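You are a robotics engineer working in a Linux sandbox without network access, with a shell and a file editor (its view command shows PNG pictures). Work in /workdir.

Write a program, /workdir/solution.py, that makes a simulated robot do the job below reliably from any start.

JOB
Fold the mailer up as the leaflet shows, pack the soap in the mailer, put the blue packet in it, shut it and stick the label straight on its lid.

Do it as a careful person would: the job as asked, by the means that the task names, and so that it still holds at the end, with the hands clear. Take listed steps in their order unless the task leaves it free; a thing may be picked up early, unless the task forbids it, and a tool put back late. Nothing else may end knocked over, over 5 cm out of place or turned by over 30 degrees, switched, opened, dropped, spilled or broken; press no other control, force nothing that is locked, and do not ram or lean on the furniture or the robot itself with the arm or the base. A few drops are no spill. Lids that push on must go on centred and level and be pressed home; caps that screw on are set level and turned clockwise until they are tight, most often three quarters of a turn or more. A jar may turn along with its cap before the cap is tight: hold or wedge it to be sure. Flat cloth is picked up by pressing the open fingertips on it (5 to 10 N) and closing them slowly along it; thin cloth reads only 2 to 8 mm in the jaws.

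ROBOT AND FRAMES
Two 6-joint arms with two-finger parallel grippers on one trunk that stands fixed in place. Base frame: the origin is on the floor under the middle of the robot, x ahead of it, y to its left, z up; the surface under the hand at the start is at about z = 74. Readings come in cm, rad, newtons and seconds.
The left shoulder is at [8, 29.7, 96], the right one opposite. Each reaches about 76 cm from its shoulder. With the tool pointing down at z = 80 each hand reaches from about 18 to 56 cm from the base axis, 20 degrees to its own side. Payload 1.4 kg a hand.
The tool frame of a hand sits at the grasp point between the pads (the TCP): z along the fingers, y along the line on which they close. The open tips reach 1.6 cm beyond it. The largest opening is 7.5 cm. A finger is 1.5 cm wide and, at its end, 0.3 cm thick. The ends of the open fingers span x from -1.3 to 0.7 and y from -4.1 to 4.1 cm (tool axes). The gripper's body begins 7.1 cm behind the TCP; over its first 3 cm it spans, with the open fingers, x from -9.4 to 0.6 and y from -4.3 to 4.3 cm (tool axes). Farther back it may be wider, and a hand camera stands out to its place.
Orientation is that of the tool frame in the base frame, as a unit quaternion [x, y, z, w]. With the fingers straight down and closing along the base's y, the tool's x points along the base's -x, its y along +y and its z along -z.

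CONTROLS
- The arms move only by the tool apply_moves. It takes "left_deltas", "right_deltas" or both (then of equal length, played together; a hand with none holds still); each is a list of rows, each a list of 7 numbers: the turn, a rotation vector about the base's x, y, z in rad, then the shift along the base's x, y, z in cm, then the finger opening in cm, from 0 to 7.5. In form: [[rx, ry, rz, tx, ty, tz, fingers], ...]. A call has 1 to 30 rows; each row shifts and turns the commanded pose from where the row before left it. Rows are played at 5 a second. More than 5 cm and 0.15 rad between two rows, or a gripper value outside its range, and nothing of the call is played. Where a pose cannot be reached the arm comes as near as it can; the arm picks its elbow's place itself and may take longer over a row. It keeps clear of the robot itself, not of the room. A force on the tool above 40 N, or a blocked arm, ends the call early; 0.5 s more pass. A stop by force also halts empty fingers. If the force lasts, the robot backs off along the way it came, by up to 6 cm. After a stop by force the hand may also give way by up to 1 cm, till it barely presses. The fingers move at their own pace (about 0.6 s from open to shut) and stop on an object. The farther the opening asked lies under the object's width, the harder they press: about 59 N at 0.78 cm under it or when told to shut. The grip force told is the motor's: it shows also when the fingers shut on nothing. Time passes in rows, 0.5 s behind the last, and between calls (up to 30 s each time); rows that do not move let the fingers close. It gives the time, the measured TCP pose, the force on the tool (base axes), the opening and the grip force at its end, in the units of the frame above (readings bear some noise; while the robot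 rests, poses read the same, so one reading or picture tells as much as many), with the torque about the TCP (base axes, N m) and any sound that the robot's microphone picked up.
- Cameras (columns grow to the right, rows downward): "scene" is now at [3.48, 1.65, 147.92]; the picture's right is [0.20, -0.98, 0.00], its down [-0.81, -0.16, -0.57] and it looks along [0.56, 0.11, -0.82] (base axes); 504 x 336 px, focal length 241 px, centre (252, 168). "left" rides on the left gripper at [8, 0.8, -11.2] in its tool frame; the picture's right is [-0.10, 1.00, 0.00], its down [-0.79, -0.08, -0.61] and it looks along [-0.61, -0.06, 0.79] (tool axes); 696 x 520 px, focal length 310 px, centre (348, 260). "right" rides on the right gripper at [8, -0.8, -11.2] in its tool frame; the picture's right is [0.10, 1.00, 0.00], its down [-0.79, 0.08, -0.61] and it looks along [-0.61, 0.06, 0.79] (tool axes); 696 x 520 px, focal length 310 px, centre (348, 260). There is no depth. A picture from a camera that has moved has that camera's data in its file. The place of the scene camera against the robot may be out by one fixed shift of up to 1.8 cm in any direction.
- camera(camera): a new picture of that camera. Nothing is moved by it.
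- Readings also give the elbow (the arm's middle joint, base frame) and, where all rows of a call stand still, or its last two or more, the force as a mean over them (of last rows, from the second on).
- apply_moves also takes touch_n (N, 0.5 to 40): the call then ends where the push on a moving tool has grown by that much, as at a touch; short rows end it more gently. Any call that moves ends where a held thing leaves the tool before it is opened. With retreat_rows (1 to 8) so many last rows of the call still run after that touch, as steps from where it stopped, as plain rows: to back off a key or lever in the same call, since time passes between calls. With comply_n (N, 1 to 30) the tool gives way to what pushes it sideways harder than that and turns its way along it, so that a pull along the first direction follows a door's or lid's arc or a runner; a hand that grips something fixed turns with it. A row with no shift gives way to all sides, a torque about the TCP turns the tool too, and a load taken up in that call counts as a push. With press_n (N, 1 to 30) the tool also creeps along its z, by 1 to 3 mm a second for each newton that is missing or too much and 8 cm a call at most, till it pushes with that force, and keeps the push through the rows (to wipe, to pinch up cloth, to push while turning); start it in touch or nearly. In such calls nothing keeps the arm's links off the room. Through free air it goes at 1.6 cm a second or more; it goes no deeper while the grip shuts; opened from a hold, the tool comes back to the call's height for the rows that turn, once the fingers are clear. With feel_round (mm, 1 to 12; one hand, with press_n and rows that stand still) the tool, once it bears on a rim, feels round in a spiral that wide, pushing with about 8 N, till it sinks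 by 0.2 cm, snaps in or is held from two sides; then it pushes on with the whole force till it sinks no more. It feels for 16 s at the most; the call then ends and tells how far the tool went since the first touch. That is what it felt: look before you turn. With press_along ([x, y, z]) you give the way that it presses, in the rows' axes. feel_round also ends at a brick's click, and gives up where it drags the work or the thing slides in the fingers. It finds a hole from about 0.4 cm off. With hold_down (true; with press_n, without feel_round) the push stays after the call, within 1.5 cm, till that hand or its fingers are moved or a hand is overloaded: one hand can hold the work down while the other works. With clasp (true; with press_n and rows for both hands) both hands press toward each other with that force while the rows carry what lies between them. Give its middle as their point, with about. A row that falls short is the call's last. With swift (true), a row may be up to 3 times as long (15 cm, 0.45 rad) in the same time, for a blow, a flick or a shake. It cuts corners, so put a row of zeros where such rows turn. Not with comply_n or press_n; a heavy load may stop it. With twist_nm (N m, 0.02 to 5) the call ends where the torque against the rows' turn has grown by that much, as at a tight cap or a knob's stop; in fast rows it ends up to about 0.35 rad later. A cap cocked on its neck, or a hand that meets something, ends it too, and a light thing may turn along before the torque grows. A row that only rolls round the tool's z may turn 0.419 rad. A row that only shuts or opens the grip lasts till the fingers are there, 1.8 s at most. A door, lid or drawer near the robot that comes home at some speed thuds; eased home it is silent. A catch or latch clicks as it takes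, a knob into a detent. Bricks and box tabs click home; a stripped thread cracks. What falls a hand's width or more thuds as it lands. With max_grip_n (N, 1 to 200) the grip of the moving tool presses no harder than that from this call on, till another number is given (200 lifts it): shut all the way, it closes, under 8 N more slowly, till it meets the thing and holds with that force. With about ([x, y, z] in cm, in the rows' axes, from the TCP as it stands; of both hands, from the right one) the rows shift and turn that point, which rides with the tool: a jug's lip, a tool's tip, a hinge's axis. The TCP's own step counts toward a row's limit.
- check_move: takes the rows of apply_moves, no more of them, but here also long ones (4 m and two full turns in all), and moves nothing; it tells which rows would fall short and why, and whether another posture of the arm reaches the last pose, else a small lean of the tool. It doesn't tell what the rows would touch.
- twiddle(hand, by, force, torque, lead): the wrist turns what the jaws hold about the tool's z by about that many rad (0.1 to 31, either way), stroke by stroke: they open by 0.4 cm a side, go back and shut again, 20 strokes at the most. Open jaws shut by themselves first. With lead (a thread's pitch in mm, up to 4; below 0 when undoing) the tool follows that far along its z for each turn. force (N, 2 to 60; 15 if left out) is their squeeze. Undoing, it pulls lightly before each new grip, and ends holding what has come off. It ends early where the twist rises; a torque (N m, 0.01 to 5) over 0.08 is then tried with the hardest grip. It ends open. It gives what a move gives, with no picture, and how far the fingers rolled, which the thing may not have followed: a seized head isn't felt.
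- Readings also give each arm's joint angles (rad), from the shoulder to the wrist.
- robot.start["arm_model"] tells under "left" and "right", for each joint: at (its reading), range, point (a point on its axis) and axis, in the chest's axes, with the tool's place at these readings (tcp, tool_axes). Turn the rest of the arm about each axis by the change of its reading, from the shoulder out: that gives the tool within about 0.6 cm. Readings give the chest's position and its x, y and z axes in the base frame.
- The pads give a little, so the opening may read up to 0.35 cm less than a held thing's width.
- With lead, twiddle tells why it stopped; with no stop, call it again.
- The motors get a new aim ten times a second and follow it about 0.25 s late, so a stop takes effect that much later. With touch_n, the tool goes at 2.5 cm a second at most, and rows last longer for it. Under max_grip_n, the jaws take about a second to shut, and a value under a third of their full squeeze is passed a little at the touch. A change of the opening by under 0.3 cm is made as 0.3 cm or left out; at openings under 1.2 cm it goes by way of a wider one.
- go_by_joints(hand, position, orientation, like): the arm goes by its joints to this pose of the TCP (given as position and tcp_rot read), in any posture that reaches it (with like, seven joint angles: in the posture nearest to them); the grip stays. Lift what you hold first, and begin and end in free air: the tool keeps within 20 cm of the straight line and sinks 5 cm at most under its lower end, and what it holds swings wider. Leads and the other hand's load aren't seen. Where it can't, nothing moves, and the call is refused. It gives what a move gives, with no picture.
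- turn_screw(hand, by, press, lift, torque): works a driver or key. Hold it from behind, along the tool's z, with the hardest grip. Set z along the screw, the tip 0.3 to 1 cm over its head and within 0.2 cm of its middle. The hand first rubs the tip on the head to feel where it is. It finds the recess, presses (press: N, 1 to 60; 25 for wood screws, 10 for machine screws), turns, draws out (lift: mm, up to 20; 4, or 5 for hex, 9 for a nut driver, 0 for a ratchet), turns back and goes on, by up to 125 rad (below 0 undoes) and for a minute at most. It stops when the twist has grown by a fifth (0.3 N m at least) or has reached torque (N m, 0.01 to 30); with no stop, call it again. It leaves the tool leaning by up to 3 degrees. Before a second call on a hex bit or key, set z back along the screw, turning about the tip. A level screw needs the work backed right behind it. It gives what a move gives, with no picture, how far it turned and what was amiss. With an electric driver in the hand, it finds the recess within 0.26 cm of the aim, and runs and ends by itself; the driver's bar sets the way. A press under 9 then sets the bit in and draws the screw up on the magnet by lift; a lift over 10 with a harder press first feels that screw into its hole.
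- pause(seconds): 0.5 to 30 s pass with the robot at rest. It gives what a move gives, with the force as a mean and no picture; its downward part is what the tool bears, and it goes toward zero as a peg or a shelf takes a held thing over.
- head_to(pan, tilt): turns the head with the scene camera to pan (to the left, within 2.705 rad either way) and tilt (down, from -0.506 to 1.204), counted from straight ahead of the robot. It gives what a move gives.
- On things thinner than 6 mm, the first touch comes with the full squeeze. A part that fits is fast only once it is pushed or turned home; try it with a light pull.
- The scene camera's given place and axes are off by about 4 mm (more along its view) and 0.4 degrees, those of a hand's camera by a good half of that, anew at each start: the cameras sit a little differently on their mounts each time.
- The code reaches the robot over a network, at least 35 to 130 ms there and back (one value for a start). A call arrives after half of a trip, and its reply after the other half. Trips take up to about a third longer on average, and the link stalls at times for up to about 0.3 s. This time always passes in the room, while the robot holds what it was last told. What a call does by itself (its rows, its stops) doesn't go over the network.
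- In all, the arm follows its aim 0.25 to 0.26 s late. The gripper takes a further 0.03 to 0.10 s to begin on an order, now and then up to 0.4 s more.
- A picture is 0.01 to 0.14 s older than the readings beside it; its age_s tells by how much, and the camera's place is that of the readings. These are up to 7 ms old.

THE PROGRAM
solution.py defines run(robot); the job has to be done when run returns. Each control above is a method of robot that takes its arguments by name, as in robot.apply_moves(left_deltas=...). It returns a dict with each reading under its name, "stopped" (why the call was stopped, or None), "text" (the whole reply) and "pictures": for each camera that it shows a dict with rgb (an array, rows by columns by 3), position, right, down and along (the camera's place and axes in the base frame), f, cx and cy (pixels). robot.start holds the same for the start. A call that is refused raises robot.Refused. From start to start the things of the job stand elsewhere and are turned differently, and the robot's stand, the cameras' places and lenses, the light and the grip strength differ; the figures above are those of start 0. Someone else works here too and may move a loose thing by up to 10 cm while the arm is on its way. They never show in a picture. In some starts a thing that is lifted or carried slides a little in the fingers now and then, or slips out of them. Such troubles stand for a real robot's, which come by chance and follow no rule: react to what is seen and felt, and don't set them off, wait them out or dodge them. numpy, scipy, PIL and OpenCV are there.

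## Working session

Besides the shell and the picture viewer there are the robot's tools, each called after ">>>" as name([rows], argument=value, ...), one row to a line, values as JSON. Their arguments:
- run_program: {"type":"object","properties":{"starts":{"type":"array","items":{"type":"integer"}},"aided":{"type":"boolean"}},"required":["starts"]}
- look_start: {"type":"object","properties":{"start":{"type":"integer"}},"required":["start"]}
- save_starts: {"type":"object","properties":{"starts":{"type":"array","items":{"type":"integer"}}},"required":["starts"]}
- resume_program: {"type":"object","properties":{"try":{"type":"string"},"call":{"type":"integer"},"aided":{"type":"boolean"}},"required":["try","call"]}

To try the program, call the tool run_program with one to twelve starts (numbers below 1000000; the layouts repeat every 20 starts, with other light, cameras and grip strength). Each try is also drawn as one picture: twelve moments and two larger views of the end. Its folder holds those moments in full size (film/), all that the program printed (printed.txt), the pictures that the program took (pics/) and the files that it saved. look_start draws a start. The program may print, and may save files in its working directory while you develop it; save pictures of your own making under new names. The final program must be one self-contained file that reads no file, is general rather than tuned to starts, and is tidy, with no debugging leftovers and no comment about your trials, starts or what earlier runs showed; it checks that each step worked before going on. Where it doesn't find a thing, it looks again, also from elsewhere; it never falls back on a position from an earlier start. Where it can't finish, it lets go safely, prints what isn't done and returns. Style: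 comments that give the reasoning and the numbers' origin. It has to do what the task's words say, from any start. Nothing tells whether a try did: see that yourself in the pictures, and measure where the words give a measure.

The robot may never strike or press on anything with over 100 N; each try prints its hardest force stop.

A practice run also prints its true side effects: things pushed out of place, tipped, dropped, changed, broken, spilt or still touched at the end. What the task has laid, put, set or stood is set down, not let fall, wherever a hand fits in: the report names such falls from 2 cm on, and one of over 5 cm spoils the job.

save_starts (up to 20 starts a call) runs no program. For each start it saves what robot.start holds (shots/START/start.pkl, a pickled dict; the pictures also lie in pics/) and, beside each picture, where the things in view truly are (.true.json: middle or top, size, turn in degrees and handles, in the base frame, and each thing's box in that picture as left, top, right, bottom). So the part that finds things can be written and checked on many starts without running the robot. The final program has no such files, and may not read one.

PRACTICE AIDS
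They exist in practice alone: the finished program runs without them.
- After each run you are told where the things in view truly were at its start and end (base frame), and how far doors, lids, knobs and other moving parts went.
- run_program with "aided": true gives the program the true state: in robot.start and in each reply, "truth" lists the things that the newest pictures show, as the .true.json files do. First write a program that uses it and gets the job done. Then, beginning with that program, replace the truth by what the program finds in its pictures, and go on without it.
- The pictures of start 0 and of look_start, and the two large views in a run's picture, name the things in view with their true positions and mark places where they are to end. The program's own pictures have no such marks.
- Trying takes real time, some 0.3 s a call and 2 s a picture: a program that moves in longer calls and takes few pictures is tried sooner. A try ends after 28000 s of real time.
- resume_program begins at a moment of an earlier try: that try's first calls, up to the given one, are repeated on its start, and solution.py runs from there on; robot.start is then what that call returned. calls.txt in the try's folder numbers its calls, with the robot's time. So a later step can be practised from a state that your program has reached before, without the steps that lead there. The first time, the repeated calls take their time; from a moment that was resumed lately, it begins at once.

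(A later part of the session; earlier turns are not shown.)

>>> run_program(starts=[61,62,63,64,65,68,70,72,73,76,77,78], aided=true)

```text
start 61: the program ran to its end; ended at 1029 s after 598 calls; force stops 0; side effects: none; picture: runs/062_start61/film.png
truly, at the start (base frame, cm): mailer middle [39.9, 10.6, 74.1], turned 81.0 degrees; soap middle [35.4, 48.7, 74.9], turned 86.0 degrees; mailer inside top [39.5, 10.7, 74.3], turned 81.0 degrees; blue packet middle [31.9, 33.8, 74.8], turned 36.0 degrees; label middle [34.0, -24.0, 81.5], turned -110.0 degrees; label feeder middle [38.3, -25.5, 77.7], turned -110.0 degrees; mailer right inner wall middle [42.7, 28.3, 74.1], turned to 0.0 degrees (shut 90.0, open 0.0); mailer right back ear middle [34.1, 22.9, 74.1], turned to 0.0 degrees (shut 90.0, open 0.0); mailer right wall top middle [42.2, 25.4, 74.1], turned to -0.0 degrees (shut 90.0, open 0.0); mailer right outer wall middle [41.7, 22.5, 74.1], turned to -0.0 degrees (shut 90.0, open 0.0); mailer right lid wing middle [26.1, 23.0, 74.1], turned to 0.0 degrees (shut 90.0, open 0.0); mailer right front ear middle [49.2, 20.5, 74.1], turned to -0.0 degrees (shut 90.0, open 0.0); mailer back wall middle [32.2, 11.8, 74.1], turned to -0.0 degrees (shut 90.0, open 0.0); mailer lid middle [24.6, 13.0, 74.1], turned to -0.0 degrees (shut 90.0, open 0.0); mailer tuck flap middle [17.4, 14.2, 74.1], turned to -0.0 degrees (shut 90.0, open 0.0); mailer front wall middle [47.5, 9.4, 74.1], turned to 0.0 degrees (shut 90.0, open 0.0)
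truly, at the end (base frame, cm): label middle [41.1, 3.7, 79.4], turned -89.0 degrees; bottle cap middle [33.7, -65.5, 75.1], turned 90.0 degrees; folded red t-shirt middle [36.9, 70.5, 77.1], turned -89.0 degrees; folded red t-shirt middle [37.2, 70.9, 75.0], turned -91.0 degrees; refill bottle middle [42.7, -71.5, 80.9], turned 4.0 degrees; label feeder middle [38.3, -25.5, 77.7], turned -110.0 degrees; refill bottle middle [42.7, -80.0, 80.9], turned -90.0 degrees; refill bottle middle [51.2, -71.5, 80.9], turned 51.0 degrees; refill bottle middle [51.2, -80.0, 80.9], turned -43.0 degrees; mailer left wall top middle [41.3, 14.7, 79.5], turned to 79.9 degrees (shut 90.0, open 0.0); mailer left outer wall middle [41.3, 15.0, 76.8], turned to 89.6 degrees (shut 90.0, open 0.0)
truly, parts that move: mailer right inner wall turns from 90 (shut) to 0 (open) degrees: 0 at the start, -0.1 to 110.2 on the way, 100.7 at the end; mailer right back ear turns from 90 (shut) to 0 (open) degrees: 0 at the start, -8.4 to 135.6 on the way, 89.5 at the end; mailer right wall top turns from 90 (shut) to 0 (open) degrees: -0 at the start, -0.2 to 98.1 on the way, 78.3 at the end; mailer right outer wall turns from 90 (shut) to 0 (open) degrees: -0 at the start, -0.3 to 90.5 on the way, 89.6 at the end; mailer right lid wing turns from 90 (shut) to 0 (open) degrees: 0 at the start, 0 to 145.3 on the way, 88.8 at the end; mailer right front ear turns from 90 (shut) to 0 (open) degrees: -0 at the start, -10.3 to 145.9 on the way, 89.4 at the end; mailer back wall turns from 90 (shut) to 0 (open) degrees: -0 at the start, -0 to 91.4 on the way, 91.2 at the end; mailer lid turns from 90 (shut) to 0 (open) degrees: -0 at the start, -3.4 to 91.4 on the way, 91.4 at the end

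start 62: the program ran to its end; ended at 954 s after 541 calls; force stops 0; side effects: none; picture: runs/062_start62/film.png
truly, at the start (base frame, cm): mailer middle [33.8, 5.0, 74.1], turned -72.0 degrees; soap middle [30.9, 49.6, 74.9], turned 72.0 degrees; mailer inside top [34.2, 5.1, 74.3], turned -72.0 degrees; blue packet middle [49.9, 28.8, 74.8], turned -59.0 degrees; label middle [52.3, -25.3, 81.5], turned -88.0 degrees; mailer front wall middle [26.4, 2.6, 74.1], turned to 0.0 degrees (shut 90.0, open 0.0); mailer right front ear middle [30.0, -8.0, 74.1], turned to -0.0 degrees (shut 90.0, open 0.0); mailer right outer wall middle [37.6, -6.4, 74.1], turned to -0.0 degrees (shut 90.0, open 0.0); mailer left inner wall middle [28.3, 22.0, 74.1], turned to -0.0 degrees (shut 90.0, open 0.0); mailer left wall top middle [29.2, 19.3, 74.1], turned to -0.0 degrees (shut 90.0, open 0.0); mailer right wall top middle [38.5, -9.2, 74.1], turned to -0.0 degrees (shut 90.0, open 0.0); mailer left outer wall middle [30.1, 16.4, 74.1], turned to -0.0 degrees (shut 90.0, open 0.0); mailer left front ear middle [23.1, 13.3, 74.1], turned to -0.0 degrees (shut 90.0, open 0.0); mailer left back ear middle [37.6, 18.1, 74.1], turned to 0.0 degrees (shut 90.0, open 0.0); mailer right inner wall middle [39.4, -12.0, 74.1], turned to 0.0 degrees (shut 90.0, open 0.0); mailer back wall middle [41.3, 7.4, 74.1], turned to -0.0 degrees (shut 90.0, open 0.0)
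truly, at the end (base frame, cm): label middle [38.6, 4.6, 79.4], turned -90.0 degrees; bottle cap middle [38.7, -65.5, 75.1], turned 90.0 degrees; folded red t-shirt middle [41.9, 70.5, 77.1], turned -89.0 degrees; folded red t-shirt middle [42.2, 71.0, 75.0], turned -91.0 degrees; refill bottle middle [47.7, -71.5, 80.9], turned 4.0 degrees; refill bottle middle [47.7, -80.0, 80.9], turned -90.0 degrees; refill bottle middle [56.2, -71.5, 80.9], turned 51.0 degrees; mailer left wall top middle [38.5, 15.3, 79.5], turned to 80.0 degrees (shut 90.0, open 0.0); mailer left outer wall middle [38.5, 15.6, 76.8], turned to 89.6 degrees (shut 90.0, open 0.0)
truly, parts that move: mailer front wall turns from 90 (shut) to 0 (open) degrees: 0 at the start, 0 to 142.9 on the way, 89.3 at the end; mailer right front ear turns from 90 (shut) to 0 (open) degrees: -0 at the start, -13.6 to 143.1 on the way, 89.4 at the end; mailer right outer wall turns from 90 (shut) to 0 (open) degrees: -0 at the start, -0.1 to 90.5 on the way, 89.5 at the end; mailer left inner wall turns from 90 (shut) to 0 (open) degrees: -0 at the start, -0.1 to 109.6 on the way, 99.1 at the end; mailer left wall top turns from 90 (shut) to 0 (open) degrees: -0 at the start, -0.1 to 99.4 on the way, 80 at the end; mailer right wall top turns from 90 (shut) to 0 (open) degrees: -0 at the start, -0.2 to 96.5 on the way, 80.9 at the end; mailer left outer wall turns from 90 (shut) to 0 (open) degrees: -0 at the start, -0 to 90.5 on the way, 89.6 at the end; mailer left front ear turns from 90 (shut) to 0 (open) degrees: -0 at the start, -13.6 to 140.6 on the way, 89.4 at the end

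start 63: the program ran to its end; ended at 693 s after 374 calls; force stops 0; side effects: pk blue was dropped, not set down; blue packet was let fall 13 cm into its place; picture: runs/062_start63/film.png
truly, at the start (base frame, cm): mailer middle [37.1, 0.1, 74.1], turned -84.0 degrees; soap middle [57.1, 25.3, 74.9], turned -99.0 degrees; mailer inside top [37.5, 0.1, 74.3], turned -84.0 degrees; blue packet middle [35.8, 36.7, 74.8], turned -66.0 degrees; label middle [54.3, -26.1, 81.5], turned -86.0 degrees; mailer left inner wall middle [35.2, 17.9, 74.1], turned to -0.0 degrees (shut 90.0, open 0.0); mailer left wall top middle [35.5, 15.0, 74.1], turned to -0.0 degrees (shut 90.0, open 0.0); mailer left outer wall middle [35.8, 12.0, 74.1], turned to -0.0 degrees (shut 90.0, open 0.0); mailer left front ear middle [28.3, 10.4, 74.1], turned to -0.0 degrees (shut 90.0, open 0.0); mailer left back ear middle [43.5, 12.1, 74.1], turned to 0.0 degrees (shut 90.0, open 0.0); mailer left lid wing middle [51.4, 11.8, 74.1], turned to 0.0 degrees (shut 90.0, open 0.0); mailer front wall middle [29.3, -0.7, 74.1], turned to 0.0 degrees (shut 90.0, open 0.0); mailer back wall middle [44.8, 0.9, 74.1], turned to -0.0 degrees (shut 90.0, open 0.0); mailer lid middle [52.4, 1.8, 74.1], turned to -0.0 degrees (shut 90.0, open 0.0); bottle cap middle [38.7, -80.5, 75.1], turned 90.0 degrees; label feeder middle [58.8, -25.8, 77.7], turned -86.0 degrees
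truly, at the end (base frame, cm): mailer middle [39.2, 4.5, 74.1], turned -52.0 degrees; soap middle [37.8, 6.5, 75.2], turned 128.0 degrees; mailer inside top [39.5, 4.7, 74.3], turned -52.0 degrees; blue packet middle [31.4, 22.0, 74.8], turned -85.0 degrees; label middle [54.3, -26.1, 81.5], turned -86.0 degrees; folded red t-shirt middle [41.9, 55.5, 77.1], turned -89.0 degrees; folded red t-shirt middle [42.2, 55.9, 75.0], turned -91.0 degrees; bottle cap middle [38.7, -80.5, 75.1], turned 90.0 degrees; mailer left lid wing middle [37.1, 15.6, 84.5], turned to 0.0 degrees (shut 90.0, open 0.0)
truly, parts that move: mailer left inner wall turns from 90 (shut) to 0 (open) degrees: -0 at the start, -0 to 110.3 on the way, 99 at the end; mailer left wall top turns from 90 (shut) to 0 (open) degrees: -0 at the start, -0 to 99.5 on the way, 80.1 at the end; mailer left outer wall turns from 90 (shut) to 0 (open) degrees: -0 at the start, -0 to 90.5 on the way, 89.5 at the end; mailer left front ear turns from 90 (shut) to 0 (open) degrees: -0 at the start, -12.5 to 145.8 on the way, 89.4 at the end; mailer left back ear turns from 90 (shut) to 0 (open) degrees: 0 at the start, -1.1 to 138.1 on the way, 89.4 at the end; mailer left lid wing turns from 90 (shut) to 0 (open) degrees: 0 at the start, 0 to 0 on the way, 0 at the end; mailer front wall turns from 90 (shut) to 0 (open) degrees: 0 at the start, 0 to 142.4 on the way, 89.4 at the end; mailer back wall turns from 90 (shut) to 0 (open) degrees: -0 at the start, -0 to 120.7 on the way, 89.3 at the end

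start 64: the program ran to its end; ended at 1016 s after 595 calls; force stops 0; side effects: none; picture: runs/062_start64/film.png
truly, at the start (base frame, cm): mailer middle [41.8, 13.7, 74.1], turned -76.0 degrees; soap middle [52.6, 47.2, 74.9], turned 104.0 degrees; mailer inside top [42.2, 13.8, 74.3], turned -76.0 degrees; blue packet middle [52.7, 35.8, 74.8], turned -166.0 degrees; label middle [41.8, -21.0, 81.5], turned -69.0 degrees; mailer right front ear middle [37.0, 1.0, 74.1], turned to -0.0 degrees (shut 90.0, open 0.0); mailer front wall middle [34.2, 11.9, 74.1], turned to 0.0 degrees (shut 90.0, open 0.0); mailer right outer wall middle [44.6, 2.1, 74.1], turned to -0.0 degrees (shut 90.0, open 0.0); mailer right wall top middle [45.3, -0.8, 74.1], turned to -0.0 degrees (shut 90.0, open 0.0); mailer right inner wall middle [46.0, -3.7, 74.1], turned to 0.0 degrees (shut 90.0, open 0.0); mailer left inner wall middle [37.6, 31.1, 74.1], turned to -0.0 degrees (shut 90.0, open 0.0); mailer left wall top middle [38.3, 28.3, 74.1], turned to -0.0 degrees (shut 90.0, open 0.0); mailer left front ear middle [31.7, 22.8, 74.1], turned to -0.0 degrees (shut 90.0, open 0.0); mailer left outer wall middle [39.0, 25.4, 74.1], turned to -0.0 degrees (shut 90.0, open 0.0); mailer right back ear middle [51.9, 4.6, 74.1], turned to 0.0 degrees (shut 90.0, open 0.0); label feeder middle [46.1, -19.4, 77.7], turned -69.0 degrees
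truly, at the end (base frame, cm): label middle [39.8, 3.5, 79.4], turned -92.0 degrees; bottle cap middle [43.7, -65.5, 75.1], turned 90.0 degrees; folded red t-shirt middle [46.9, 70.5, 77.1], turned -89.0 degrees; folded red t-shirt middle [47.2, 70.9, 75.0], turned -91.0 degrees; refill bottle middle [52.7, -71.5, 80.9], turned 4.0 degrees; mailer left wall top middle [39.9, 14.2, 79.5], turned to 80.1 degrees (shut 90.0, open 0.0)
truly, parts that move: mailer right front ear turns from 90 (shut) to 0 (open) degrees: -0 at the start, -10.1 to 138.2 on the way, 89.4 at the end; mailer front wall turns from 90 (shut) to 0 (open) degrees: 0 at the start, 0 to 141.2 on the way, 89.3 at the end; mailer right outer wall turns from 90 (shut) to 0 (open) degrees: -0 at the start, -0.1 to 90.5 on the way, 89.5 at the end; mailer right wall top turns from 90 (shut) to 0 (open) degrees: -0 at the start, -0.2 to 98.7 on the way, 80.3 at the end; mailer right inner wall turns from 90 (shut) to 0 (open) degrees: 0 at the start, -0.1 to 110.2 on the way, 98.8 at the end; mailer left inner wall turns from 90 (shut) to 0 (open) degrees: -0 at the start, -0 to 105.7 on the way, 99 at the end; mailer left wall top turns from 90 (shut) to 0 (open) degrees: -0 at the start, -0 to 99.5 on the way, 80.1 at the end; mailer left front ear turns from 90 (shut) to 0 (open) degrees: -0 at the start, -10.1 to 141.4 on the way, 89.4 at the end

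start 65: the program ran to its end; ended at 995 s after 573 calls; force stops 0; side effects: none; picture: runs/062_start65/film.png
truly, at the start (base frame, cm): mailer middle [51.5, 0.7, 74.1], turned 112.0 degrees; soap middle [45.6, 39.4, 74.9], turned -132.0 degrees; mailer inside top [51.2, 0.5, 74.3], turned 112.0 degrees; blue packet middle [36.3, 23.8, 74.8], turned -73.0 degrees; label middle [49.3, -33.8, 81.5], turned -103.0 degrees; mailer tuck flap middle [30.5, -7.8, 74.1], turned to -0.0 degrees (shut 90.0, open 0.0); mailer lid middle [37.2, -5.1, 74.1], turned to -0.0 degrees (shut 90.0, open 0.0); mailer left lid wing middle [40.9, -14.5, 74.1], turned to 0.0 degrees (shut 90.0, open 0.0); mailer right lid wing middle [33.4, 4.3, 74.1], turned to 0.0 degrees (shut 90.0, open 0.0); mailer back wall middle [44.3, -2.2, 74.1], turned to -0.0 degrees (shut 90.0, open 0.0); mailer right back ear middle [40.2, 8.2, 74.1], turned to 0.0 degrees (shut 90.0, open 0.0); mailer left back ear middle [48.6, -12.6, 74.1], turned to 0.0 degrees (shut 90.0, open 0.0); mailer right inner wall middle [44.8, 17.3, 74.1], turned to 0.0 degrees (shut 90.0, open 0.0); mailer right wall top middle [45.9, 14.6, 74.1], turned to -0.0 degrees (shut 90.0, open 0.0); mailer right outer wall middle [47.0, 11.8, 74.1], turned to -0.0 degrees (shut 90.0, open 0.0); mailer left outer wall middle [56.0, -10.4, 74.1], turned to -0.0 degrees (shut 90.0, open 0.0)
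truly, at the end (base frame, cm): label middle [41.1, 3.9, 79.4], turned -92.0 degrees; folded red t-shirt middle [46.9, 60.5, 77.1], turned -89.0 degrees; folded red t-shirt middle [47.2, 61.0, 75.0], turned -91.0 degrees; bottle cap middle [43.7, -75.5, 75.1], turned 90.0 degrees; label feeder middle [53.8, -34.8, 77.7], turned -103.0 degrees; mailer left wall top middle [41.4, 14.8, 79.5], turned to 81.2 degrees (shut 90.0, open 0.0); mailer left outer wall middle [41.4, 15.1, 76.8], turned to 89.5 degrees (shut 90.0, open 0.0)
truly, parts that move: mailer tuck flap turns from 90 (shut) to 0 (open) degrees: -0 at the start, -0 to 144.8 on the way, 88 at the end; mailer lid turns from 90 (shut) to 0 (open) degrees: -0 at the start, -4.4 to 91.5 on the way, 91.5 at the end; mailer left lid wing turns from 90 (shut) to 0 (open) degrees: 0 at the start, 0 to 145 on the way, 88.8 at the end; mailer right lid wing turns from 90 (shut) to 0 (open) degrees: 0 at the start, 0 to 148.8 on the way, 88.8 at the end; mailer back wall turns from 90 (shut) to 0 (open) degrees: -0 at the start, -0 to 121.3 on the way, 91.2 at the end; mailer right back ear turns from 90 (shut) to 0 (open) degrees: 0 at the start, -8.3 to 133.5 on the way, 89.5 at the end; mailer left back ear turns from 90 (shut) to 0 (open) degrees: 0 at the start, -1 to 141 on the way, 89.5 at the end; mailer right inner wall turns from 90 (shut) to 0 (open) degrees: 0 at the start, -0.1 to 105.2 on the way, 97.5 at the end

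start 68: the program ran to its end; ended at 1064 s after 608 calls; force stops 0; side effects: none; picture: runs/062_start68/film.png
truly, at the start (base frame, cm): mailer middle [33.2, -1.6, 74.1], turned 135.0 degrees; soap middle [35.6, 38.7, 74.9], turned -123.0 degrees; mailer inside top [32.9, -1.9, 74.3], turned 135.0 degrees; blue packet middle [47.4, 26.2, 74.8], turned -37.0 degrees; label middle [39.7, -30.1, 81.5], turned -97.0 degrees; mailer left back ear middle [35.6, -15.0, 74.1], turned to 0.0 degrees (shut 90.0, open 0.0); mailer back wall middle [27.6, -7.1, 74.1], turned to -0.0 degrees (shut 90.0, open 0.0); mailer left lid wing middle [29.2, -19.7, 74.1], turned to 0.0 degrees (shut 90.0, open 0.0); mailer lid middle [22.2, -12.5, 74.1], turned to -0.0 degrees (shut 90.0, open 0.0); mailer left outer wall middle [41.6, -10.2, 74.1], turned to -0.0 degrees (shut 90.0, open 0.0); mailer left wall top middle [43.7, -12.3, 74.1], turned to -0.0 degrees (shut 90.0, open 0.0); mailer left inner wall middle [45.8, -14.4, 74.1], turned to -0.0 degrees (shut 90.0, open 0.0); mailer tuck flap middle [17.0, -17.6, 74.1], turned to -0.0 degrees (shut 90.0, open 0.0); mailer left front ear middle [46.5, -4.2, 74.1], turned to -0.0 degrees (shut 90.0, open 0.0); mailer front wall middle [38.7, 3.8, 74.1], turned to 0.0 degrees (shut 90.0, open 0.0); mailer right back ear middle [19.9, 1.0, 74.1], turned to 0.0 degrees (shut 90.0, open 0.0)
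truly, at the end (base frame, cm): label middle [41.1, 4.0, 79.4], turned -93.0 degrees; folded red t-shirt middle [36.9, 60.5, 77.1], turned -89.0 degrees; folded red t-shirt middle [37.2, 60.9, 75.0], turned -91.0 degrees; label feeder middle [44.3, -30.7, 77.7], turned -97.0 degrees; refill bottle middle [42.7, -81.5, 80.9], turned 4.0 degrees; refill bottle middle [51.2, -81.5, 80.9], turned 51.0 degrees; mailer left wall top middle [40.8, 14.9, 79.5], turned to 80.1 degrees (shut 90.0, open 0.0); mailer left outer wall middle [40.8, 15.2, 76.8], turned to 89.6 degrees (shut 90.0, open 0.0)
truly, parts that move: mailer left back ear turns from 90 (shut) to 0 (open) degrees: 0 at the start, -1.1 to 136.9 on the way, 89.5 at the end; mailer back wall turns from 90 (shut) to 0 (open) degrees: -0 at the start, -0 to 91.4 on the way, 91.2 at the end; mailer left lid wing turns from 90 (shut) to 0 (open) degrees: 0 at the start, 0 to 143.4 on the way, 88.8 at the end; mailer lid turns from 90 (shut) to 0 (open) degrees: -0 at the start, -1.5 to 91.5 on the way, 91.4 at the end; mailer left outer wall turns from 90 (shut) to 0 (open) degrees: -0 at the start, -0 to 90.5 on the way, 89.6 at the end; mailer left wall top turns from 90 (shut) to 0 (open) degrees: -0 at the start, -0 to 99.5 on the way, 80.1 at the end; mailer left inner wall turns from 90 (shut) to 0 (open) degrees: -0 at the start, -0 to 108.3 on the way, 99 at the end; mailer tuck flap turns from 90 (shut) to 0 (open) degrees: -0 at the start, -0 to 142.8 on the way, 88.1 at the end

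start 70: the program ran to its end; ended at 372 s after 176 calls; force stops 0; side effects: none; picture: runs/062_start70/film.png
truly, at the start (base frame, cm): mailer middle [27.3, -8.6, 74.1], turned -91.0 degrees; soap middle [46.9, 10.6, 74.9], turned 84.0 degrees; mailer inside top [27.7, -8.6, 74.3], turned -91.0 degrees; blue packet middle [37.5, 18.0, 74.8], turned -68.0 degrees; label middle [44.8, -46.1, 81.5], turned -84.0 degrees; mailer left wall top middle [27.6, 6.4, 74.1], turned to -0.0 degrees (shut 90.0, open 0.0); mailer left outer wall middle [27.5, 3.4, 74.1], turned to -0.0 degrees (shut 90.0, open 0.0); mailer left inner wall middle [27.7, 9.3, 74.1], turned to 0.0 degrees (shut 90.0, open 0.0); mailer left front ear middle [19.9, 2.8, 74.1], turned to -0.0 degrees (shut 90.0, open 0.0); mailer right back ear middle [34.7, -19.9, 74.1], turned to 0.0 degrees (shut 90.0, open 0.0); mailer right inner wall middle [26.9, -26.4, 74.1], turned to 0.0 degrees (shut 90.0, open 0.0); mailer right wall top middle [26.9, -23.5, 74.1], turned to 0.0 degrees (shut 90.0, open 0.0); mailer left back ear middle [35.2, 2.5, 74.1], turned to 0.0 degrees (shut 90.0, open 0.0); mailer right outer wall middle [27.0, -20.5, 74.1], turned to -0.0 degrees (shut 90.0, open 0.0); mailer right lid wing middle [42.6, -19.0, 74.1], turned to 0.0 degrees (shut 90.0, open 0.0); mailer front wall middle [19.5, -8.4, 74.1], turned to -0.0 degrees (shut 90.0, open 0.0)
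truly, at the end (base frame, cm): mailer middle [32.8, 5.4, 74.2], turned -64.0 degrees; soap middle [27.1, 32.5, 74.9], turned 91.0 degrees; mailer inside top [33.2, 5.5, 74.3], turned -64.0 degrees; blue packet middle [25.2, 42.7, 74.8], turned 46.0 degrees; label middle [44.8, -46.1, 81.5], turned -84.0 degrees; folded red t-shirt middle [41.9, 50.5, 77.1], turned -89.0 degrees; folded red t-shirt middle [42.2, 50.9, 75.0], turned -91.0 degrees; label feeder middle [49.3, -45.6, 77.7], turned -84.0 degrees; mailer left inner wall middle [24.9, 21.4, 74.2], turned to -0.0 degrees (shut 90.0, open 0.0); mailer left wall top middle [26.1, 18.8, 74.2], turned to -0.0 degrees (shut 90.0, open 0.0); mailer left back ear middle [34.7, 18.8, 74.2], turned to 0.0 degrees (shut 90.0, open 0.0); mailer left outer wall middle [27.5, 16.1, 74.2], turned to 0.1 degrees (shut 90.0, open 0.0); mailer left lid wing middle [42.2, 21.3, 74.2], turned to 0.0 degrees (shut 90.0, open 0.0); bottle cap middle [38.7, -85.5, 75.1], turned 90.0 degrees
truly, parts that move: mailer left wall top turns from 90 (shut) to 0 (open) degrees: -0 at the start, -0 to -0 on the way, -0 at the end; mailer left outer wall turns from 90 (shut) to 0 (open) degrees: -0 at the start, -0 to 0.1 on the way, 0.1 at the end; mailer left inner wall turns from 90 (shut) to 0 (open) degrees: 0 at the start, 0 to 0 on the way, -0 at the end; mailer left front ear turns from 90 (shut) to 0 (open) degrees: -0 at the start, -0 to -0 on the way, 0 at the end; mailer right back ear turns from 90 (shut) to 0 (open) degrees: 0 at the start, 0 to 0 on the way, 0 at the end; mailer right inner wall turns from 90 (shut) to 0 (open) degrees: 0 at the start, 0 to 0.1 on the way, 0.1 at the end; mailer right wall top turns from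 90 (shut) to 0 (open) degrees: 0 at the start, -0.1 to 0 on the way, 0 at the end; mailer left back ear turns from 90 (shut) to 0 (open) degrees: 0 at the start, 0 to 0 on the way, 0 at the end

start 72: the program ran to its end; ended at 1108 s after 631 calls; force stops 0; side effects: none; picture: runs/062_start72/film.png
truly, at the start (base frame, cm): mailer middle [48.4, -17.4, 74.1], turned -16.0 degrees; soap middle [32.8, 33.6, 74.9], turned -144.0 degrees; mailer inside top [48.5, -17.0, 74.3], turned -16.0 degrees; blue packet middle [30.4, 2.0, 74.8], turned -117.0 degrees; label middle [53.7, -37.1, 81.5], turned -79.0 degrees; mailer left front ear middle [35.5, -21.6, 74.1], turned to -0.0 degrees (shut 90.0, open 0.0); mailer left outer wall middle [36.9, -14.0, 74.1], turned to -0.0 degrees (shut 90.0, open 0.0); mailer left wall top middle [34.0, -13.2, 74.1], turned to -0.0 degrees (shut 90.0, open 0.0); mailer left inner wall middle [31.2, -12.4, 74.1], turned to -0.0 degrees (shut 90.0, open 0.0); mailer front wall middle [46.2, -24.8, 74.1], turned to 0.0 degrees (shut 90.0, open 0.0); mailer left back ear middle [39.8, -6.9, 74.1], turned to 0.0 degrees (shut 90.0, open 0.0); mailer left lid wing middle [43.0, 0.3, 74.1], turned to 0.0 degrees (shut 90.0, open 0.0); mailer back wall middle [50.6, -9.9, 74.1], turned to -0.0 degrees (shut 90.0, open 0.0); mailer tuck flap middle [54.8, 4.4, 74.1], turned to -0.0 degrees (shut 90.0, open 0.0); mailer right front ear middle [57.1, -27.9, 74.1], turned to -0.0 degrees (shut 90.0, open 0.0); mailer lid middle [52.7, -2.5, 74.1], turned to -0.0 degrees (shut 90.0, open 0.0)
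truly, at the end (base frame, cm): label middle [40.7, 4.7, 79.4], turned -90.0 degrees; folded red t-shirt middle [46.9, 55.5, 77.1], turned -89.0 degrees; folded red t-shirt middle [47.2, 55.9, 75.0], turned -91.0 degrees; bottle cap middle [43.7, -80.5, 75.1], turned 90.0 degrees; label feeder middle [58.2, -36.2, 77.7], turned -79.0 degrees; mailer left wall top middle [41.0, 15.4, 79.5], turned to 82.4 degrees (shut 90.0, open 0.0)
truly, parts that move: mailer left front ear turns from 90 (shut) to 0 (open) degrees: -0 at the start, -12.6 to 146.9 on the way, 89.4 at the end; mailer left outer wall turns from 90 (shut) to 0 (open) degrees: -0 at the start, -0 to 90.5 on the way, 89.5 at the end; mailer left wall top turns from 90 (shut) to 0 (open) degrees: -0 at the start, -0 to 99.4 on the way, 82.4 at the end; mailer left inner wall turns from 90 (shut) to 0 (open) degrees: -0 at the start, -0 to 108.4 on the way, 96.8 at the end; mailer front wall turns from 90 (shut) to 0 (open) degrees: 0 at the start, 0 to 142.4 on the way, 89.3 at the end; mailer left back ear turns from 90 (shut) to 0 (open) degrees: 0 at the start, -1.1 to 134.5 on the way, 89.4 at the end; mailer left lid wing turns from 90 (shut) to 0 (open) degrees: 0 at the start, -0.1 to 135.5 on the way, 88.8 at the end; mailer back wall turns from 90 (shut) to 0 (open) degrees: -0 at the start, -0 to 121.3 on the way, 91.2 at the end

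start 73: the program ran to its end; ended at 949 s after 528 calls; force stops 0; side effects: none; picture: runs/062_start73/film.png
truly, at the start (base frame, cm): mailer middle [37.9, 12.6, 74.1], turned -71.0 degrees; soap middle [28.6, 44.7, 74.9], turned -161.0 degrees; mailer inside top [38.2, 12.8, 74.3], turned -71.0 degrees; blue packet middle [45.7, 39.8, 74.8], turned -179.0 degrees; label middle [32.6, -28.8, 81.5], turned -79.0 degrees; mailer right front ear middle [34.3, -0.5, 74.1], turned to -0.0 degrees (shut 90.0, open 0.0); mailer front wall middle [30.5, 10.1, 74.1], turned to 0.0 degrees (shut 90.0, open 0.0); mailer right outer wall middle [41.8, 1.3, 74.1], turned to -0.0 degrees (shut 90.0, open 0.0); mailer right wall top middle [42.8, -1.5, 74.1], turned to -0.0 degrees (shut 90.0, open 0.0); mailer right inner wall middle [43.8, -4.3, 74.1], turned to 0.0 degrees (shut 90.0, open 0.0); mailer left inner wall middle [31.9, 29.5, 74.1], turned to -0.0 degrees (shut 90.0, open 0.0); mailer left wall top middle [32.9, 26.8, 74.1], turned to -0.0 degrees (shut 90.0, open 0.0); mailer left front ear middle [26.9, 20.7, 74.1], turned to -0.0 degrees (shut 90.0, open 0.0); mailer left outer wall middle [33.9, 23.9, 74.1], turned to -0.0 degrees (shut 90.0, open 0.0); mailer right back ear middle [48.8, 4.6, 74.1], turned to 0.0 degrees (shut 90.0, open 0.0); mailer left back ear middle [41.4, 25.7, 74.1], turned to 0.0 degrees (shut 90.0, open 0.0)
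truly, at the end (base frame, cm): label middle [39.9, 4.7, 79.4], turned -90.0 degrees; bottle cap middle [38.7, -65.5, 75.1], turned 90.0 degrees; folded red t-shirt middle [41.9, 70.5, 77.1], turned -89.0 degrees; label feeder middle [37.1, -27.9, 77.7], turned -79.0 degrees; folded red t-shirt middle [42.2, 70.9, 75.0], turned -91.0 degrees; refill bottle middle [47.7, -71.5, 80.9], turned 4.0 degrees; refill bottle middle [47.7, -80.0, 80.9], turned -90.0 degrees; refill bottle middle [56.2, -71.5, 80.9], turned 51.0 degrees; mailer left wall top middle [40.1, 15.5, 79.5], turned to 85.0 degrees (shut 90.0, open 0.0)
truly, parts that move: mailer right front ear turns from 90 (shut) to 0 (open) degrees: -0 at the start, -11.3 to 142.3 on the way, 89.4 at the end; mailer front wall turns from 90 (shut) to 0 (open) degrees: 0 at the start, 0 to 141.8 on the way, 89.3 at the end; mailer right outer wall turns from 90 (shut) to 0 (open) degrees: -0 at the start, -0.3 to 90.5 on the way, 89.5 at the end; mailer right wall top turns from 90 (shut) to 0 (open) degrees: -0 at the start, -0.3 to 96.5 on the way, 81.3 at the end; mailer right inner wall turns from 90 (shut) to 0 (open) degrees: 0 at the start, -0.1 to 106.4 on the way, 97.8 at the end; mailer left inner wall turns from 90 (shut) to 0 (open) degrees: -0 at the start, -0 to 110.2 on the way, 94.2 at the end; mailer left wall top turns from 90 (shut) to 0 (open) degrees: -0 at the start, -0 to 99.4 on the way, 85 at the end; mailer left front ear turns from 90 (shut) to 0 (open) degrees: -0 at the start, -11.3 to 143.2 on the way, 89.4 at the end

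start 76: the program ran to its end; ended at 582 s after 308 calls; force stops 0; side effects: none; picture: runs/062_start76/film.png
truly, at the start (base frame, cm): mailer middle [40.5, -1.2, 74.1], turned 103.0 degrees; soap middle [33.6, 25.2, 74.9], turned 144.0 degrees; mailer inside top [40.1, -1.3, 74.3], turned 103.0 degrees; blue packet middle [44.3, 38.5, 74.8], turned 23.0 degrees; label middle [31.6, -42.2, 81.5], turned -96.0 degrees; mailer right back ear middle [30.5, 8.0, 74.1], turned to 0.0 degrees (shut 90.0, open 0.0); mailer right inner wall middle [36.5, 16.2, 74.1], turned to 0.0 degrees (shut 90.0, open 0.0); mailer right wall top middle [37.1, 13.4, 74.1], turned to -0.0 degrees (shut 90.0, open 0.0); mailer right outer wall middle [37.8, 10.5, 74.1], turned to -0.0 degrees (shut 90.0, open 0.0); mailer left back ear middle [35.5, -13.9, 74.1], turned to 0.0 degrees (shut 90.0, open 0.0); mailer left lid wing middle [27.6, -14.5, 74.1], turned to 0.0 degrees (shut 90.0, open 0.0); mailer right lid wing middle [23.1, 5.2, 74.1], turned to 0.0 degrees (shut 90.0, open 0.0); mailer back wall middle [32.9, -3.0, 74.1], turned to -0.0 degrees (shut 90.0, open 0.0); mailer lid middle [25.4, -4.7, 74.1], turned to -0.0 degrees (shut 90.0, open 0.0); mailer left outer wall middle [43.2, -12.9, 74.1], turned to -0.0 degrees (shut 90.0, open 0.0); mailer left wall top middle [43.9, -15.8, 74.1], turned to -0.0 degrees (shut 90.0, open 0.0)
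truly, at the end (base frame, cm): mailer middle [39.6, 3.5, 74.1], turned -52.0 degrees; soap middle [35.1, 26.3, 74.9], turned 148.0 degrees; mailer inside top [39.9, 3.8, 74.3], turned -52.0 degrees; blue packet middle [44.3, 38.5, 74.8], turned 23.0 degrees; label middle [31.6, -42.2, 81.5], turned -96.0 degrees; label feeder middle [36.1, -42.7, 77.7], turned -96.0 degrees; folded red t-shirt middle [41.9, 55.5, 77.1], turned -89.0 degrees; folded red t-shirt middle [42.2, 55.9, 75.0], turned -91.0 degrees; bottle cap middle [38.7, -80.5, 75.1], turned 90.0 degrees; mailer left lid wing middle [37.5, 14.7, 84.5], turned to 0.0 degrees (shut 90.0, open 0.0)
truly, parts that move: mailer right back ear turns from 90 (shut) to 0 (open) degrees: 0 at the start, -8.3 to 137.9 on the way, 89.4 at the end; mailer right inner wall turns from 90 (shut) to 0 (open) degrees: 0 at the start, -0.1 to 107.6 on the way, 97.5 at the end; mailer right wall top turns from 90 (shut) to 0 (open) degrees: -0 at the start, -0.2 to 98.3 on the way, 81.7 at the end; mailer right outer wall turns from 90 (shut) to 0 (open) degrees: -0 at the start, -0 to 90.5 on the way, 89.5 at the end; mailer left back ear turns from 90 (shut) to 0 (open) degrees: 0 at the start, -1.1 to 138.9 on the way, 89.4 at the end; mailer left lid wing turns from 90 (shut) to 0 (open) degrees: 0 at the start, 0 to 0 on the way, 0 at the end; mailer right lid wing turns from 90 (shut) to 0 (open) degrees: 0 at the start, 0 to 0 on the way, 0 at the end; mailer back wall turns from 90 (shut) to 0 (open) degrees: -0 at the start, -0 to 121.2 on the way, 89.3 at the end

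start 77: the program ran to its end; ended at 360 s after 163 calls; force stops 1, the hardest at 42 N; side effects: none; picture: runs/062_start77/film.png
truly, at the start (base frame, cm): mailer middle [29.0, 12.3, 74.1], turned -71.0 degrees; soap middle [48.9, 42.1, 74.9], turned -27.0 degrees; mailer inside top [29.4, 12.4, 74.3], turned -71.0 degrees; blue packet middle [38.9, 35.6, 74.8], turned -82.0 degrees; label middle [36.7, -18.0, 81.5], turned -58.0 degrees; mailer right front ear middle [25.4, -0.8, 74.1], turned to -0.0 degrees (shut 90.0, open 0.0); mailer right outer wall middle [32.9, 0.9, 74.1], turned to -0.0 degrees (shut 90.0, open 0.0); mailer right wall top middle [33.8, -1.9, 74.1], turned to -0.0 degrees (shut 90.0, open 0.0); mailer right inner wall middle [34.8, -4.7, 74.1], turned to 0.0 degrees (shut 90.0, open 0.0); mailer front wall middle [21.6, 9.8, 74.1], turned to 0.0 degrees (shut 90.0, open 0.0); mailer right back ear middle [39.9, 4.1, 74.1], turned to 0.0 degrees (shut 90.0, open 0.0); label feeder middle [40.6, -15.6, 77.7], turned -58.0 degrees; mailer left back ear middle [32.7, 25.3, 74.1], turned to 0.0 degrees (shut 90.0, open 0.0); mailer left wall top middle [24.2, 26.5, 74.1], turned to -0.0 degrees (shut 90.0, open 0.0); mailer left outer wall middle [25.2, 23.6, 74.1], turned to -0.0 degrees (shut 90.0, open 0.0); mailer left inner wall middle [23.3, 29.2, 74.1], turned to -0.0 degrees (shut 90.0, open 0.0)
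truly, at the end (base frame, cm): mailer middle [22.2, 12.0, 74.2], turned -62.0 degrees; soap middle [29.1, 45.5, 74.9], turned -45.0 degrees; mailer inside top [22.6, 12.1, 74.3], turned -62.0 degrees; blue packet middle [39.1, 51.5, 74.8], turned -135.0 degrees; label middle [36.7, -18.0, 81.5], turned -58.0 degrees; bottle cap middle [33.7, -65.5, 75.1], turned 90.0 degrees; mailer left lid wing middle [25.3, 24.9, 83.9], turned to -10.9 degrees (shut 90.0, open 0.0); folded red t-shirt middle [36.9, 70.5, 77.1], turned -89.0 degrees; folded red t-shirt middle [37.2, 71.0, 75.0], turned -91.0 degrees; refill bottle middle [42.7, -71.5, 80.9], turned 4.0 degrees; mailer left back ear middle [22.3, 24.7, 76.5], turned to 0.0 degrees (shut 90.0, open 0.0); mailer left inner wall middle [13.9, 27.8, 74.2], turned to 0.0 degrees (shut 90.0, open 0.0); mailer left wall top middle [15.3, 25.2, 74.2], turned to 0.0 degrees (shut 90.0, open 0.0); mailer tuck flap middle [31.5, 16.8, 90.9], turned to 1.4 degrees (shut 90.0, open 0.0); mailer left outer wall middle [16.7, 22.6, 74.2], turned to 0.1 degrees (shut 90.0, open 0.0); refill bottle middle [51.2, -71.5, 80.9], turned 51.0 degrees
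truly, parts that move: mailer right front ear turns from 90 (shut) to 0 (open) degrees: -0 at the start, -11 to -0 on the way, -1.2 at the end; mailer right outer wall turns from 90 (shut) to 0 (open) degrees: -0 at the start, -0.6 to 1 on the way, -0.2 at the end; mailer right wall top turns from 90 (shut) to 0 (open) degrees: -0 at the start, -0.2 to 0.1 on the way, 0.1 at the end; mailer right inner wall turns from 90 (shut) to 0 (open) degrees: 0 at the start, 0 to 0.3 on the way, 0.3 at the end; mailer front wall turns from 90 (shut) to 0 (open) degrees: 0 at the start, 0 to 141.7 on the way, 83.4 at the end; mailer right back ear turns from 90 (shut) to 0 (open) degrees: 0 at the start, -1.4 to 0 on the way, -1.3 at the end; mailer left back ear turns from 90 (shut) to 0 (open) degrees: 0 at the start, 0 to 0 on the way, 0 at the end; mailer left wall top turns from 90 (shut) to 0 (open) degrees: -0 at the start, -0 to -0 on the way, 0 at the end

start 78: the program ran to its end; ended at 1057 s after 595 calls; force stops 0; side effects: none; picture: runs/062_start78/film.png
truly, at the start (base frame, cm): mailer middle [35.2, -0.6, 74.1], turned -115.0 degrees; soap middle [28.8, 42.2, 74.9], turned 43.0 degrees; mailer inside top [35.5, -0.8, 74.3], turned -115.0 degrees; blue packet middle [44.0, 27.0, 74.8], turned 45.0 degrees; label middle [40.4, -26.1, 81.5], turned -108.0 degrees; mailer right front ear middle [23.4, -7.5, 74.1], turned to -0.0 degrees (shut 90.0, open 0.0); mailer front wall middle [28.1, 2.7, 74.1], turned to 0.0 degrees (shut 90.0, open 0.0); mailer right outer wall middle [30.0, -11.5, 74.1], turned to -0.0 degrees (shut 90.0, open 0.0); mailer right wall top middle [28.7, -14.2, 74.1], turned to -0.0 degrees (shut 90.0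, open 0.0); mailer right inner wall middle [27.5, -16.8, 74.1], turned to 0.0 degrees (shut 90.0, open 0.0); mailer left front ear middle [33.0, 12.8, 74.1], turned to -0.0 degrees (shut 90.0, open 0.0); mailer right back ear middle [37.3, -14.0, 74.1], turned to 0.0 degrees (shut 90.0, open 0.0); mailer back wall middle [42.2, -4.0, 74.1], turned to -0.0 degrees (shut 90.0, open 0.0); mailer left outer wall middle [40.3, 10.2, 74.1], turned to -0.0 degrees (shut 90.0, open 0.0); mailer left wall top middle [41.6, 12.9, 74.1], turned to -0.0 degrees (shut 90.0, open 0.0); mailer left inner wall middle [42.8, 15.5, 74.1], turned to -0.0 degrees (shut 90.0, open 0.0)
truly, at the end (base frame, cm): label middle [39.5, 4.6, 79.4], turned -89.0 degrees; folded red t-shirt middle [36.9, 65.5, 77.1], turned -89.0 degrees; folded red t-shirt middle [37.2, 66.0, 75.0], turned -91.0 degrees; bottle cap middle [33.7, -70.5, 75.1], turned 90.0 degrees; refill bottle middle [42.7, -76.5, 80.9], turned 4.0 degrees; label feeder middle [44.7, -27.5, 77.7], turned -108.0 degrees; refill bottle middle [51.2, -76.5, 80.9], turned 51.0 degrees; refill bottle middle [42.7, -85.0, 80.9], turned -90.0 degrees; mailer left wall top middle [39.4, 15.3, 79.5], turned to 79.8 degrees (shut 90.0, open 0.0); mailer left outer wall middle [39.4, 15.7, 76.8], turned to 89.6 degrees (shut 90.0, open 0.0)
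truly, parts that move: mailer right front ear turns from 90 (shut) to 0 (open) degrees: -0 at the start, -11 to 141.5 on the way, 89.4 at the end; mailer front wall turns from 90 (shut) to 0 (open) degrees: 0 at the start, 0 to 141.7 on the way, 89.3 at the end; mailer right outer wall turns from 90 (shut) to 0 (open) degrees: -0 at the start, -0 to 90.5 on the way, 89.5 at the end; mailer right wall top turns from 90 (shut) to 0 (open) degrees: -0 at the start, -0.3 to 98.5 on the way, 80.7 at the end; mailer right inner wall turns from 90 (shut) to 0 (open) degrees: 0 at the start, 0 to 110.6 on the way, 98.4 at the end; mailer left front ear turns from 90 (shut) to 0 (open) degrees: -0 at the start, -11 to 142.3 on the way, 89.4 at the end; mailer right back ear turns from 90 (shut) to 0 (open) degrees: 0 at the start, -7.7 to 139.4 on the way, 89.5 at the end; mailer back wall turns from 90 (shut) to 0 (open) degrees: -0 at the start, -0 to 139.8 on the way, 91.2 at the end
```

```bash
cd /workdir; dev/sm 62 175
```

```text
== runs/062_start61
!! TROUBLE 8 a finger came down on the soap ['<lambda>', 'pack', 'pick_up'] x=40.1 y=3.1 yaw=-53.1 back=88 be+=90 be-=90 front=88 fe+=90 fe-=90 inner+=100 inner-=100 lid=5 rim
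END 1028.0 real 1729
== runs/062_start62
END 953.3 real 1605
== runs/062_start63
!! TROUBLE 2 the lid did not come up ['fold_front', 'lift_lid'] x=34.3 y=4.8 yaw=-63.9
!! TROUBLE 9 the packet slipped out of the fingers ['<lambda>', 'pack', 'set_down'] x=39.1 y=4.4 yaw=-51.9 back=89 be+=90 be-=90 front=88 fe+=90 fe-=90 inner+=100 inner-=100 r
!! TROUBLE 9 the wing- is in the left hand's way ['<lambda>', 'pack', 'pick_up', 'travel', 'route'] x=39.1 y=4.4 yaw=-51.9 back=89 be+=90 be-=90 front=88 fe+=90 fe-=90 inner+=
GAVE UP
== runs/062_start64
!! TROUBLE 2 the lid did not come up ['fold_front', 'lift_lid'] x=34.7 y=8.9 yaw=-66.0
   !! left slack -1.5 lift_lid:20 move
   !! left slack -1.3 lift_lid:21 move
!! TROUBLE 2 the lid did not come up ['fold_front', 'lift_lid'] x=34.7 y=8.9 yaw=-66.0
   !! left slack -1.7 lift_lid:20 move
   !! left slack -1.5 lift_lid:21 move
END 1015.9 real 1697
== runs/062_start65
END 995.0 real 1693
== runs/062_start68
   !! left thing 1 -0.2 fold_flap:8 move
END 1062.8 real 1789
== runs/062_start70
!! TROUBLE 2 the lid did not come up ['fold_front', 'lift_lid'] x=32.6 y=4.4 yaw=-65.8
!! TROUBLE 2 the lid did not come up ['fold_front', 'lift_lid'] x=32.6 y=5.2 yaw=-63.7
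GAVE UP
== runs/062_start72
!! TROUBLE 2 the lid did not come up ['fold_front', 'lift_lid'] x=35.7 y=4.7 yaw=-57.8
END 1108.3 real 1835
== runs/062_start73
END 948.2 real 1630
== runs/062_start76
!! TROUBLE 8 no room for the left hand ['<lambda>', 'pack', 'pick_up', 'draw_near', 'choose'] x=39.6 y=3.6 yaw=-52.3 back=89 be+=90 be-=90 front=88 fe+=90 fe-=90 inner+=99 inn
   !! left trunk -0.2 let_go:17 follow
GAVE UP
== runs/062_start77
!! TROUBLE 3 the back wall did not stay up ['fold_back'] x=22.4 y=12.0 yaw=-63.0 back=48 front=84
   !! left trunk -3.6 fold_back:10 move
   !! left trunk -2.8 fold_back:12 move
!! TROUBLE 4 no room for the right hand ['<lambda>', 'fold_ears', 'hold_front', 'take_front', 'choose'] x=22.4 y=12.0 yaw=-63.0 back=71 front=84 wing+=-10 wing-=-11
GAVE UP
== runs/062_start78
!! TROUBLE 2 the lid did not come up ['fold_front', 'lift_lid'] x=33.4 y=5.6 yaw=-61.0
!! TROUBLE 2 the lid did not come up ['fold_front', 'lift_lid'] x=33.9 y=5.6 yaw=-63.1
END 1056.3 real 1700
```

```bash
cd /workdir; for s in 63 70 78 64; do echo "== $s"; sed -n '/SEE lift_lid:10/,/SEE lift_lid:2/p' runs/062_start$s/log.txt | grep -v -E '^[0-9]+ \S+ \w+ L \|$' | head -9 | cut -c1-130; done; dev/lg 63 9-9f 200 62
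```

```text
== 63
   SEE lift_lid:10 78s x=34.7(+0.5) y=4.6(-0.2) yaw=-64(-0.1) mis=0.000 0s |
164 lift_lid:19 move L e-0.7,1.6,-0.1 F-3,6,0 |
   SEE lift_lid:27 91s x=34.9(+0.5) y=4.7(-0.2) yaw=-65(-0.2) back=0(+0) mis=0.000 0s |
   SEE lift_lid:10 112s x=33.9(+0.5) y=5.0(-0.2) yaw=-62(-0.2) mis=0.000 0s |
234 lift_lid:19 move L e-0.9,1.6,-0.2 F-3,6,2 |
238 lift_lid:20 move L e-0.3,1.5,-0.7 F2,4,-0 | back=23 lid=12
240 lift_lid:21 move L | back=4 lid=-2
249 lift_lid:22 move L e0.1,0.7,-0.5 | back=59 lid=12
254 lift_lid:24 move L | back=26 lid=1
== 70
   SEE lift_lid:10 106s x=33.9(+1.4) y=4.1(-0.3) yaw=-64(-0.4) mis=0.000 0s |
218 lift_lid:19 move L e-1.1,1.9,-0.1 F-3,8,6 |
233 lift_lid:22 move L | yaw=-66
   SEE lift_lid:27 118s x=34.3(+1.4) y=4.2(-0.3) yaw=-66(-0.7) back=0(-0) mis=0.000 0s |
   SEE lift_lid:10 140s x=33.8(+1.4) y=5.0(-0.3) yaw=-62(-0.6) mis=0.000 0s |
290 lift_lid:19 move L e-1.2,1.9,-0.2 F-3,8,5 |
305 lift_lid:22 move L | yaw=-64
   SEE lift_lid:27 151s x=34.2(+1.4) y=5.0(-0.3) yaw=-64(-0.6) back=0(+0) mis=0.000 0s |
   SEE lift_lid:10 160s x=34.2(+1.4) y=5.0(-0.3) yaw=-64(-0.6) mis=0.000 0s |
== 78
   SEE lift_lid:10 91s x=34.2(+0.6) y=5.3(-0.3) yaw=-61(-0.5) mis=0.008 0s |
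177 lift_lid:19 move L e-1.0,1.6,-0.1 F-4,6,4 |
   SEE lift_lid:27 102s x=34.4(+0.6) y=5.4(-0.3) yaw=-62(-0.5) back=0(+0) mis=0.009 0s |
   SEE lift_lid:10 111s x=34.4(+0.6) y=5.4(-0.3) yaw=-62(-0.5) mis=0.009 0s |
229 lift_lid:19 move L e-1.0,1.7,-0.2 F-3,7,4 |
232 lift_lid:20 move L | x=33.9
243 lift_lid:22 move L | yaw=-63
   SEE lift_lid:27 123s x=34.6(+0.6) y=5.4(-0.3) yaw=-64(-0.6) back=0(+0) mis=0.010 0s |
   SEE lift_lid:10 132s x=34.6(+0.6) y=5.4(-0.3) yaw=-64(-0.5) mis=0.010 0s |
== 64
   SEE lift_lid:10 70s x=35.3(+0.8) y=9.4(+0.6) yaw=-65(+0.6) mis=0.002 0s |
134 lift_lid:19 move L e-0.7,1.3,-0.2 F-3,6,3 |
   SEE lift_lid:27 81s x=35.5(+0.7) y=9.4(+0.6) yaw=-66(+0.7) back=0(+0) mis=0.001 0s |
   SEE lift_lid:10 91s x=35.5(+0.7) y=9.4(+0.6) yaw=-66(+0.7) mis=0.001 0s |
187 lift_lid:19 move L e-0.7,1.4,-0.2 F-3,6,2 |
   !! left slack -1.5 lift_lid:20 move
   !! left slack -1.3 lift_lid:21 move
   SEE lift_lid:27 104s x=35.6(+0.8) y=9.5(+0.6) yaw=-67(+0.6) back=0(+0) mis=0.001 0s |
   SEE lift_lid:10 114s x=35.5(+0.7) y=9.4(+0.6) yaw=-67(+0.7) mis=0.001 0s |
STEP 9 packing the blue packet call 345 t=653 real=1112
   SEE pack:3 347s x=39.7(+0.5) y=4.2(-0.3) yaw=-52(-0.3) lid=-1 mis=0.012 0s |
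   FIND goods packet 348s 0.02 None |
   FIND goods packet 349s 0.76 [ 36.5  36.6 113. ] |
   FIND goods packet 351l 0.85 [ 36.   36.8 113.5] |
   FIND goods packet 353l 0.88 [ 36.1  37.  114. ] |
672 pick_up:24 follow L g5.93 |
673 pick_up:28 go L g5.93 | packet=34.8,36.2,78.3,-66,0
   TEXT heard: thud
   TEXT stopped in row 10 (left hand): the held thing left the tool; the comma
680 pack:9 travel L | packet=31.4,22,74.8,-85,0
   SEE pack:11 361s,362l x=39.6(+0.4) y=4.1(-0.4) yaw=-52(-0.2) lid=-2(-2) mis=0.010 0s |
!! TROUBLE 9 the packet slipped out of the fingers ['<lambda>', 'pack', 'set_down'] x=39.1 y=4.4 yaw=-51.9 back=89 be+=90 be-=90 front=88 fe+=90 fe-=90 inner+=100 inner-=100 rim+=80 rim-=80 side+=90 s
```

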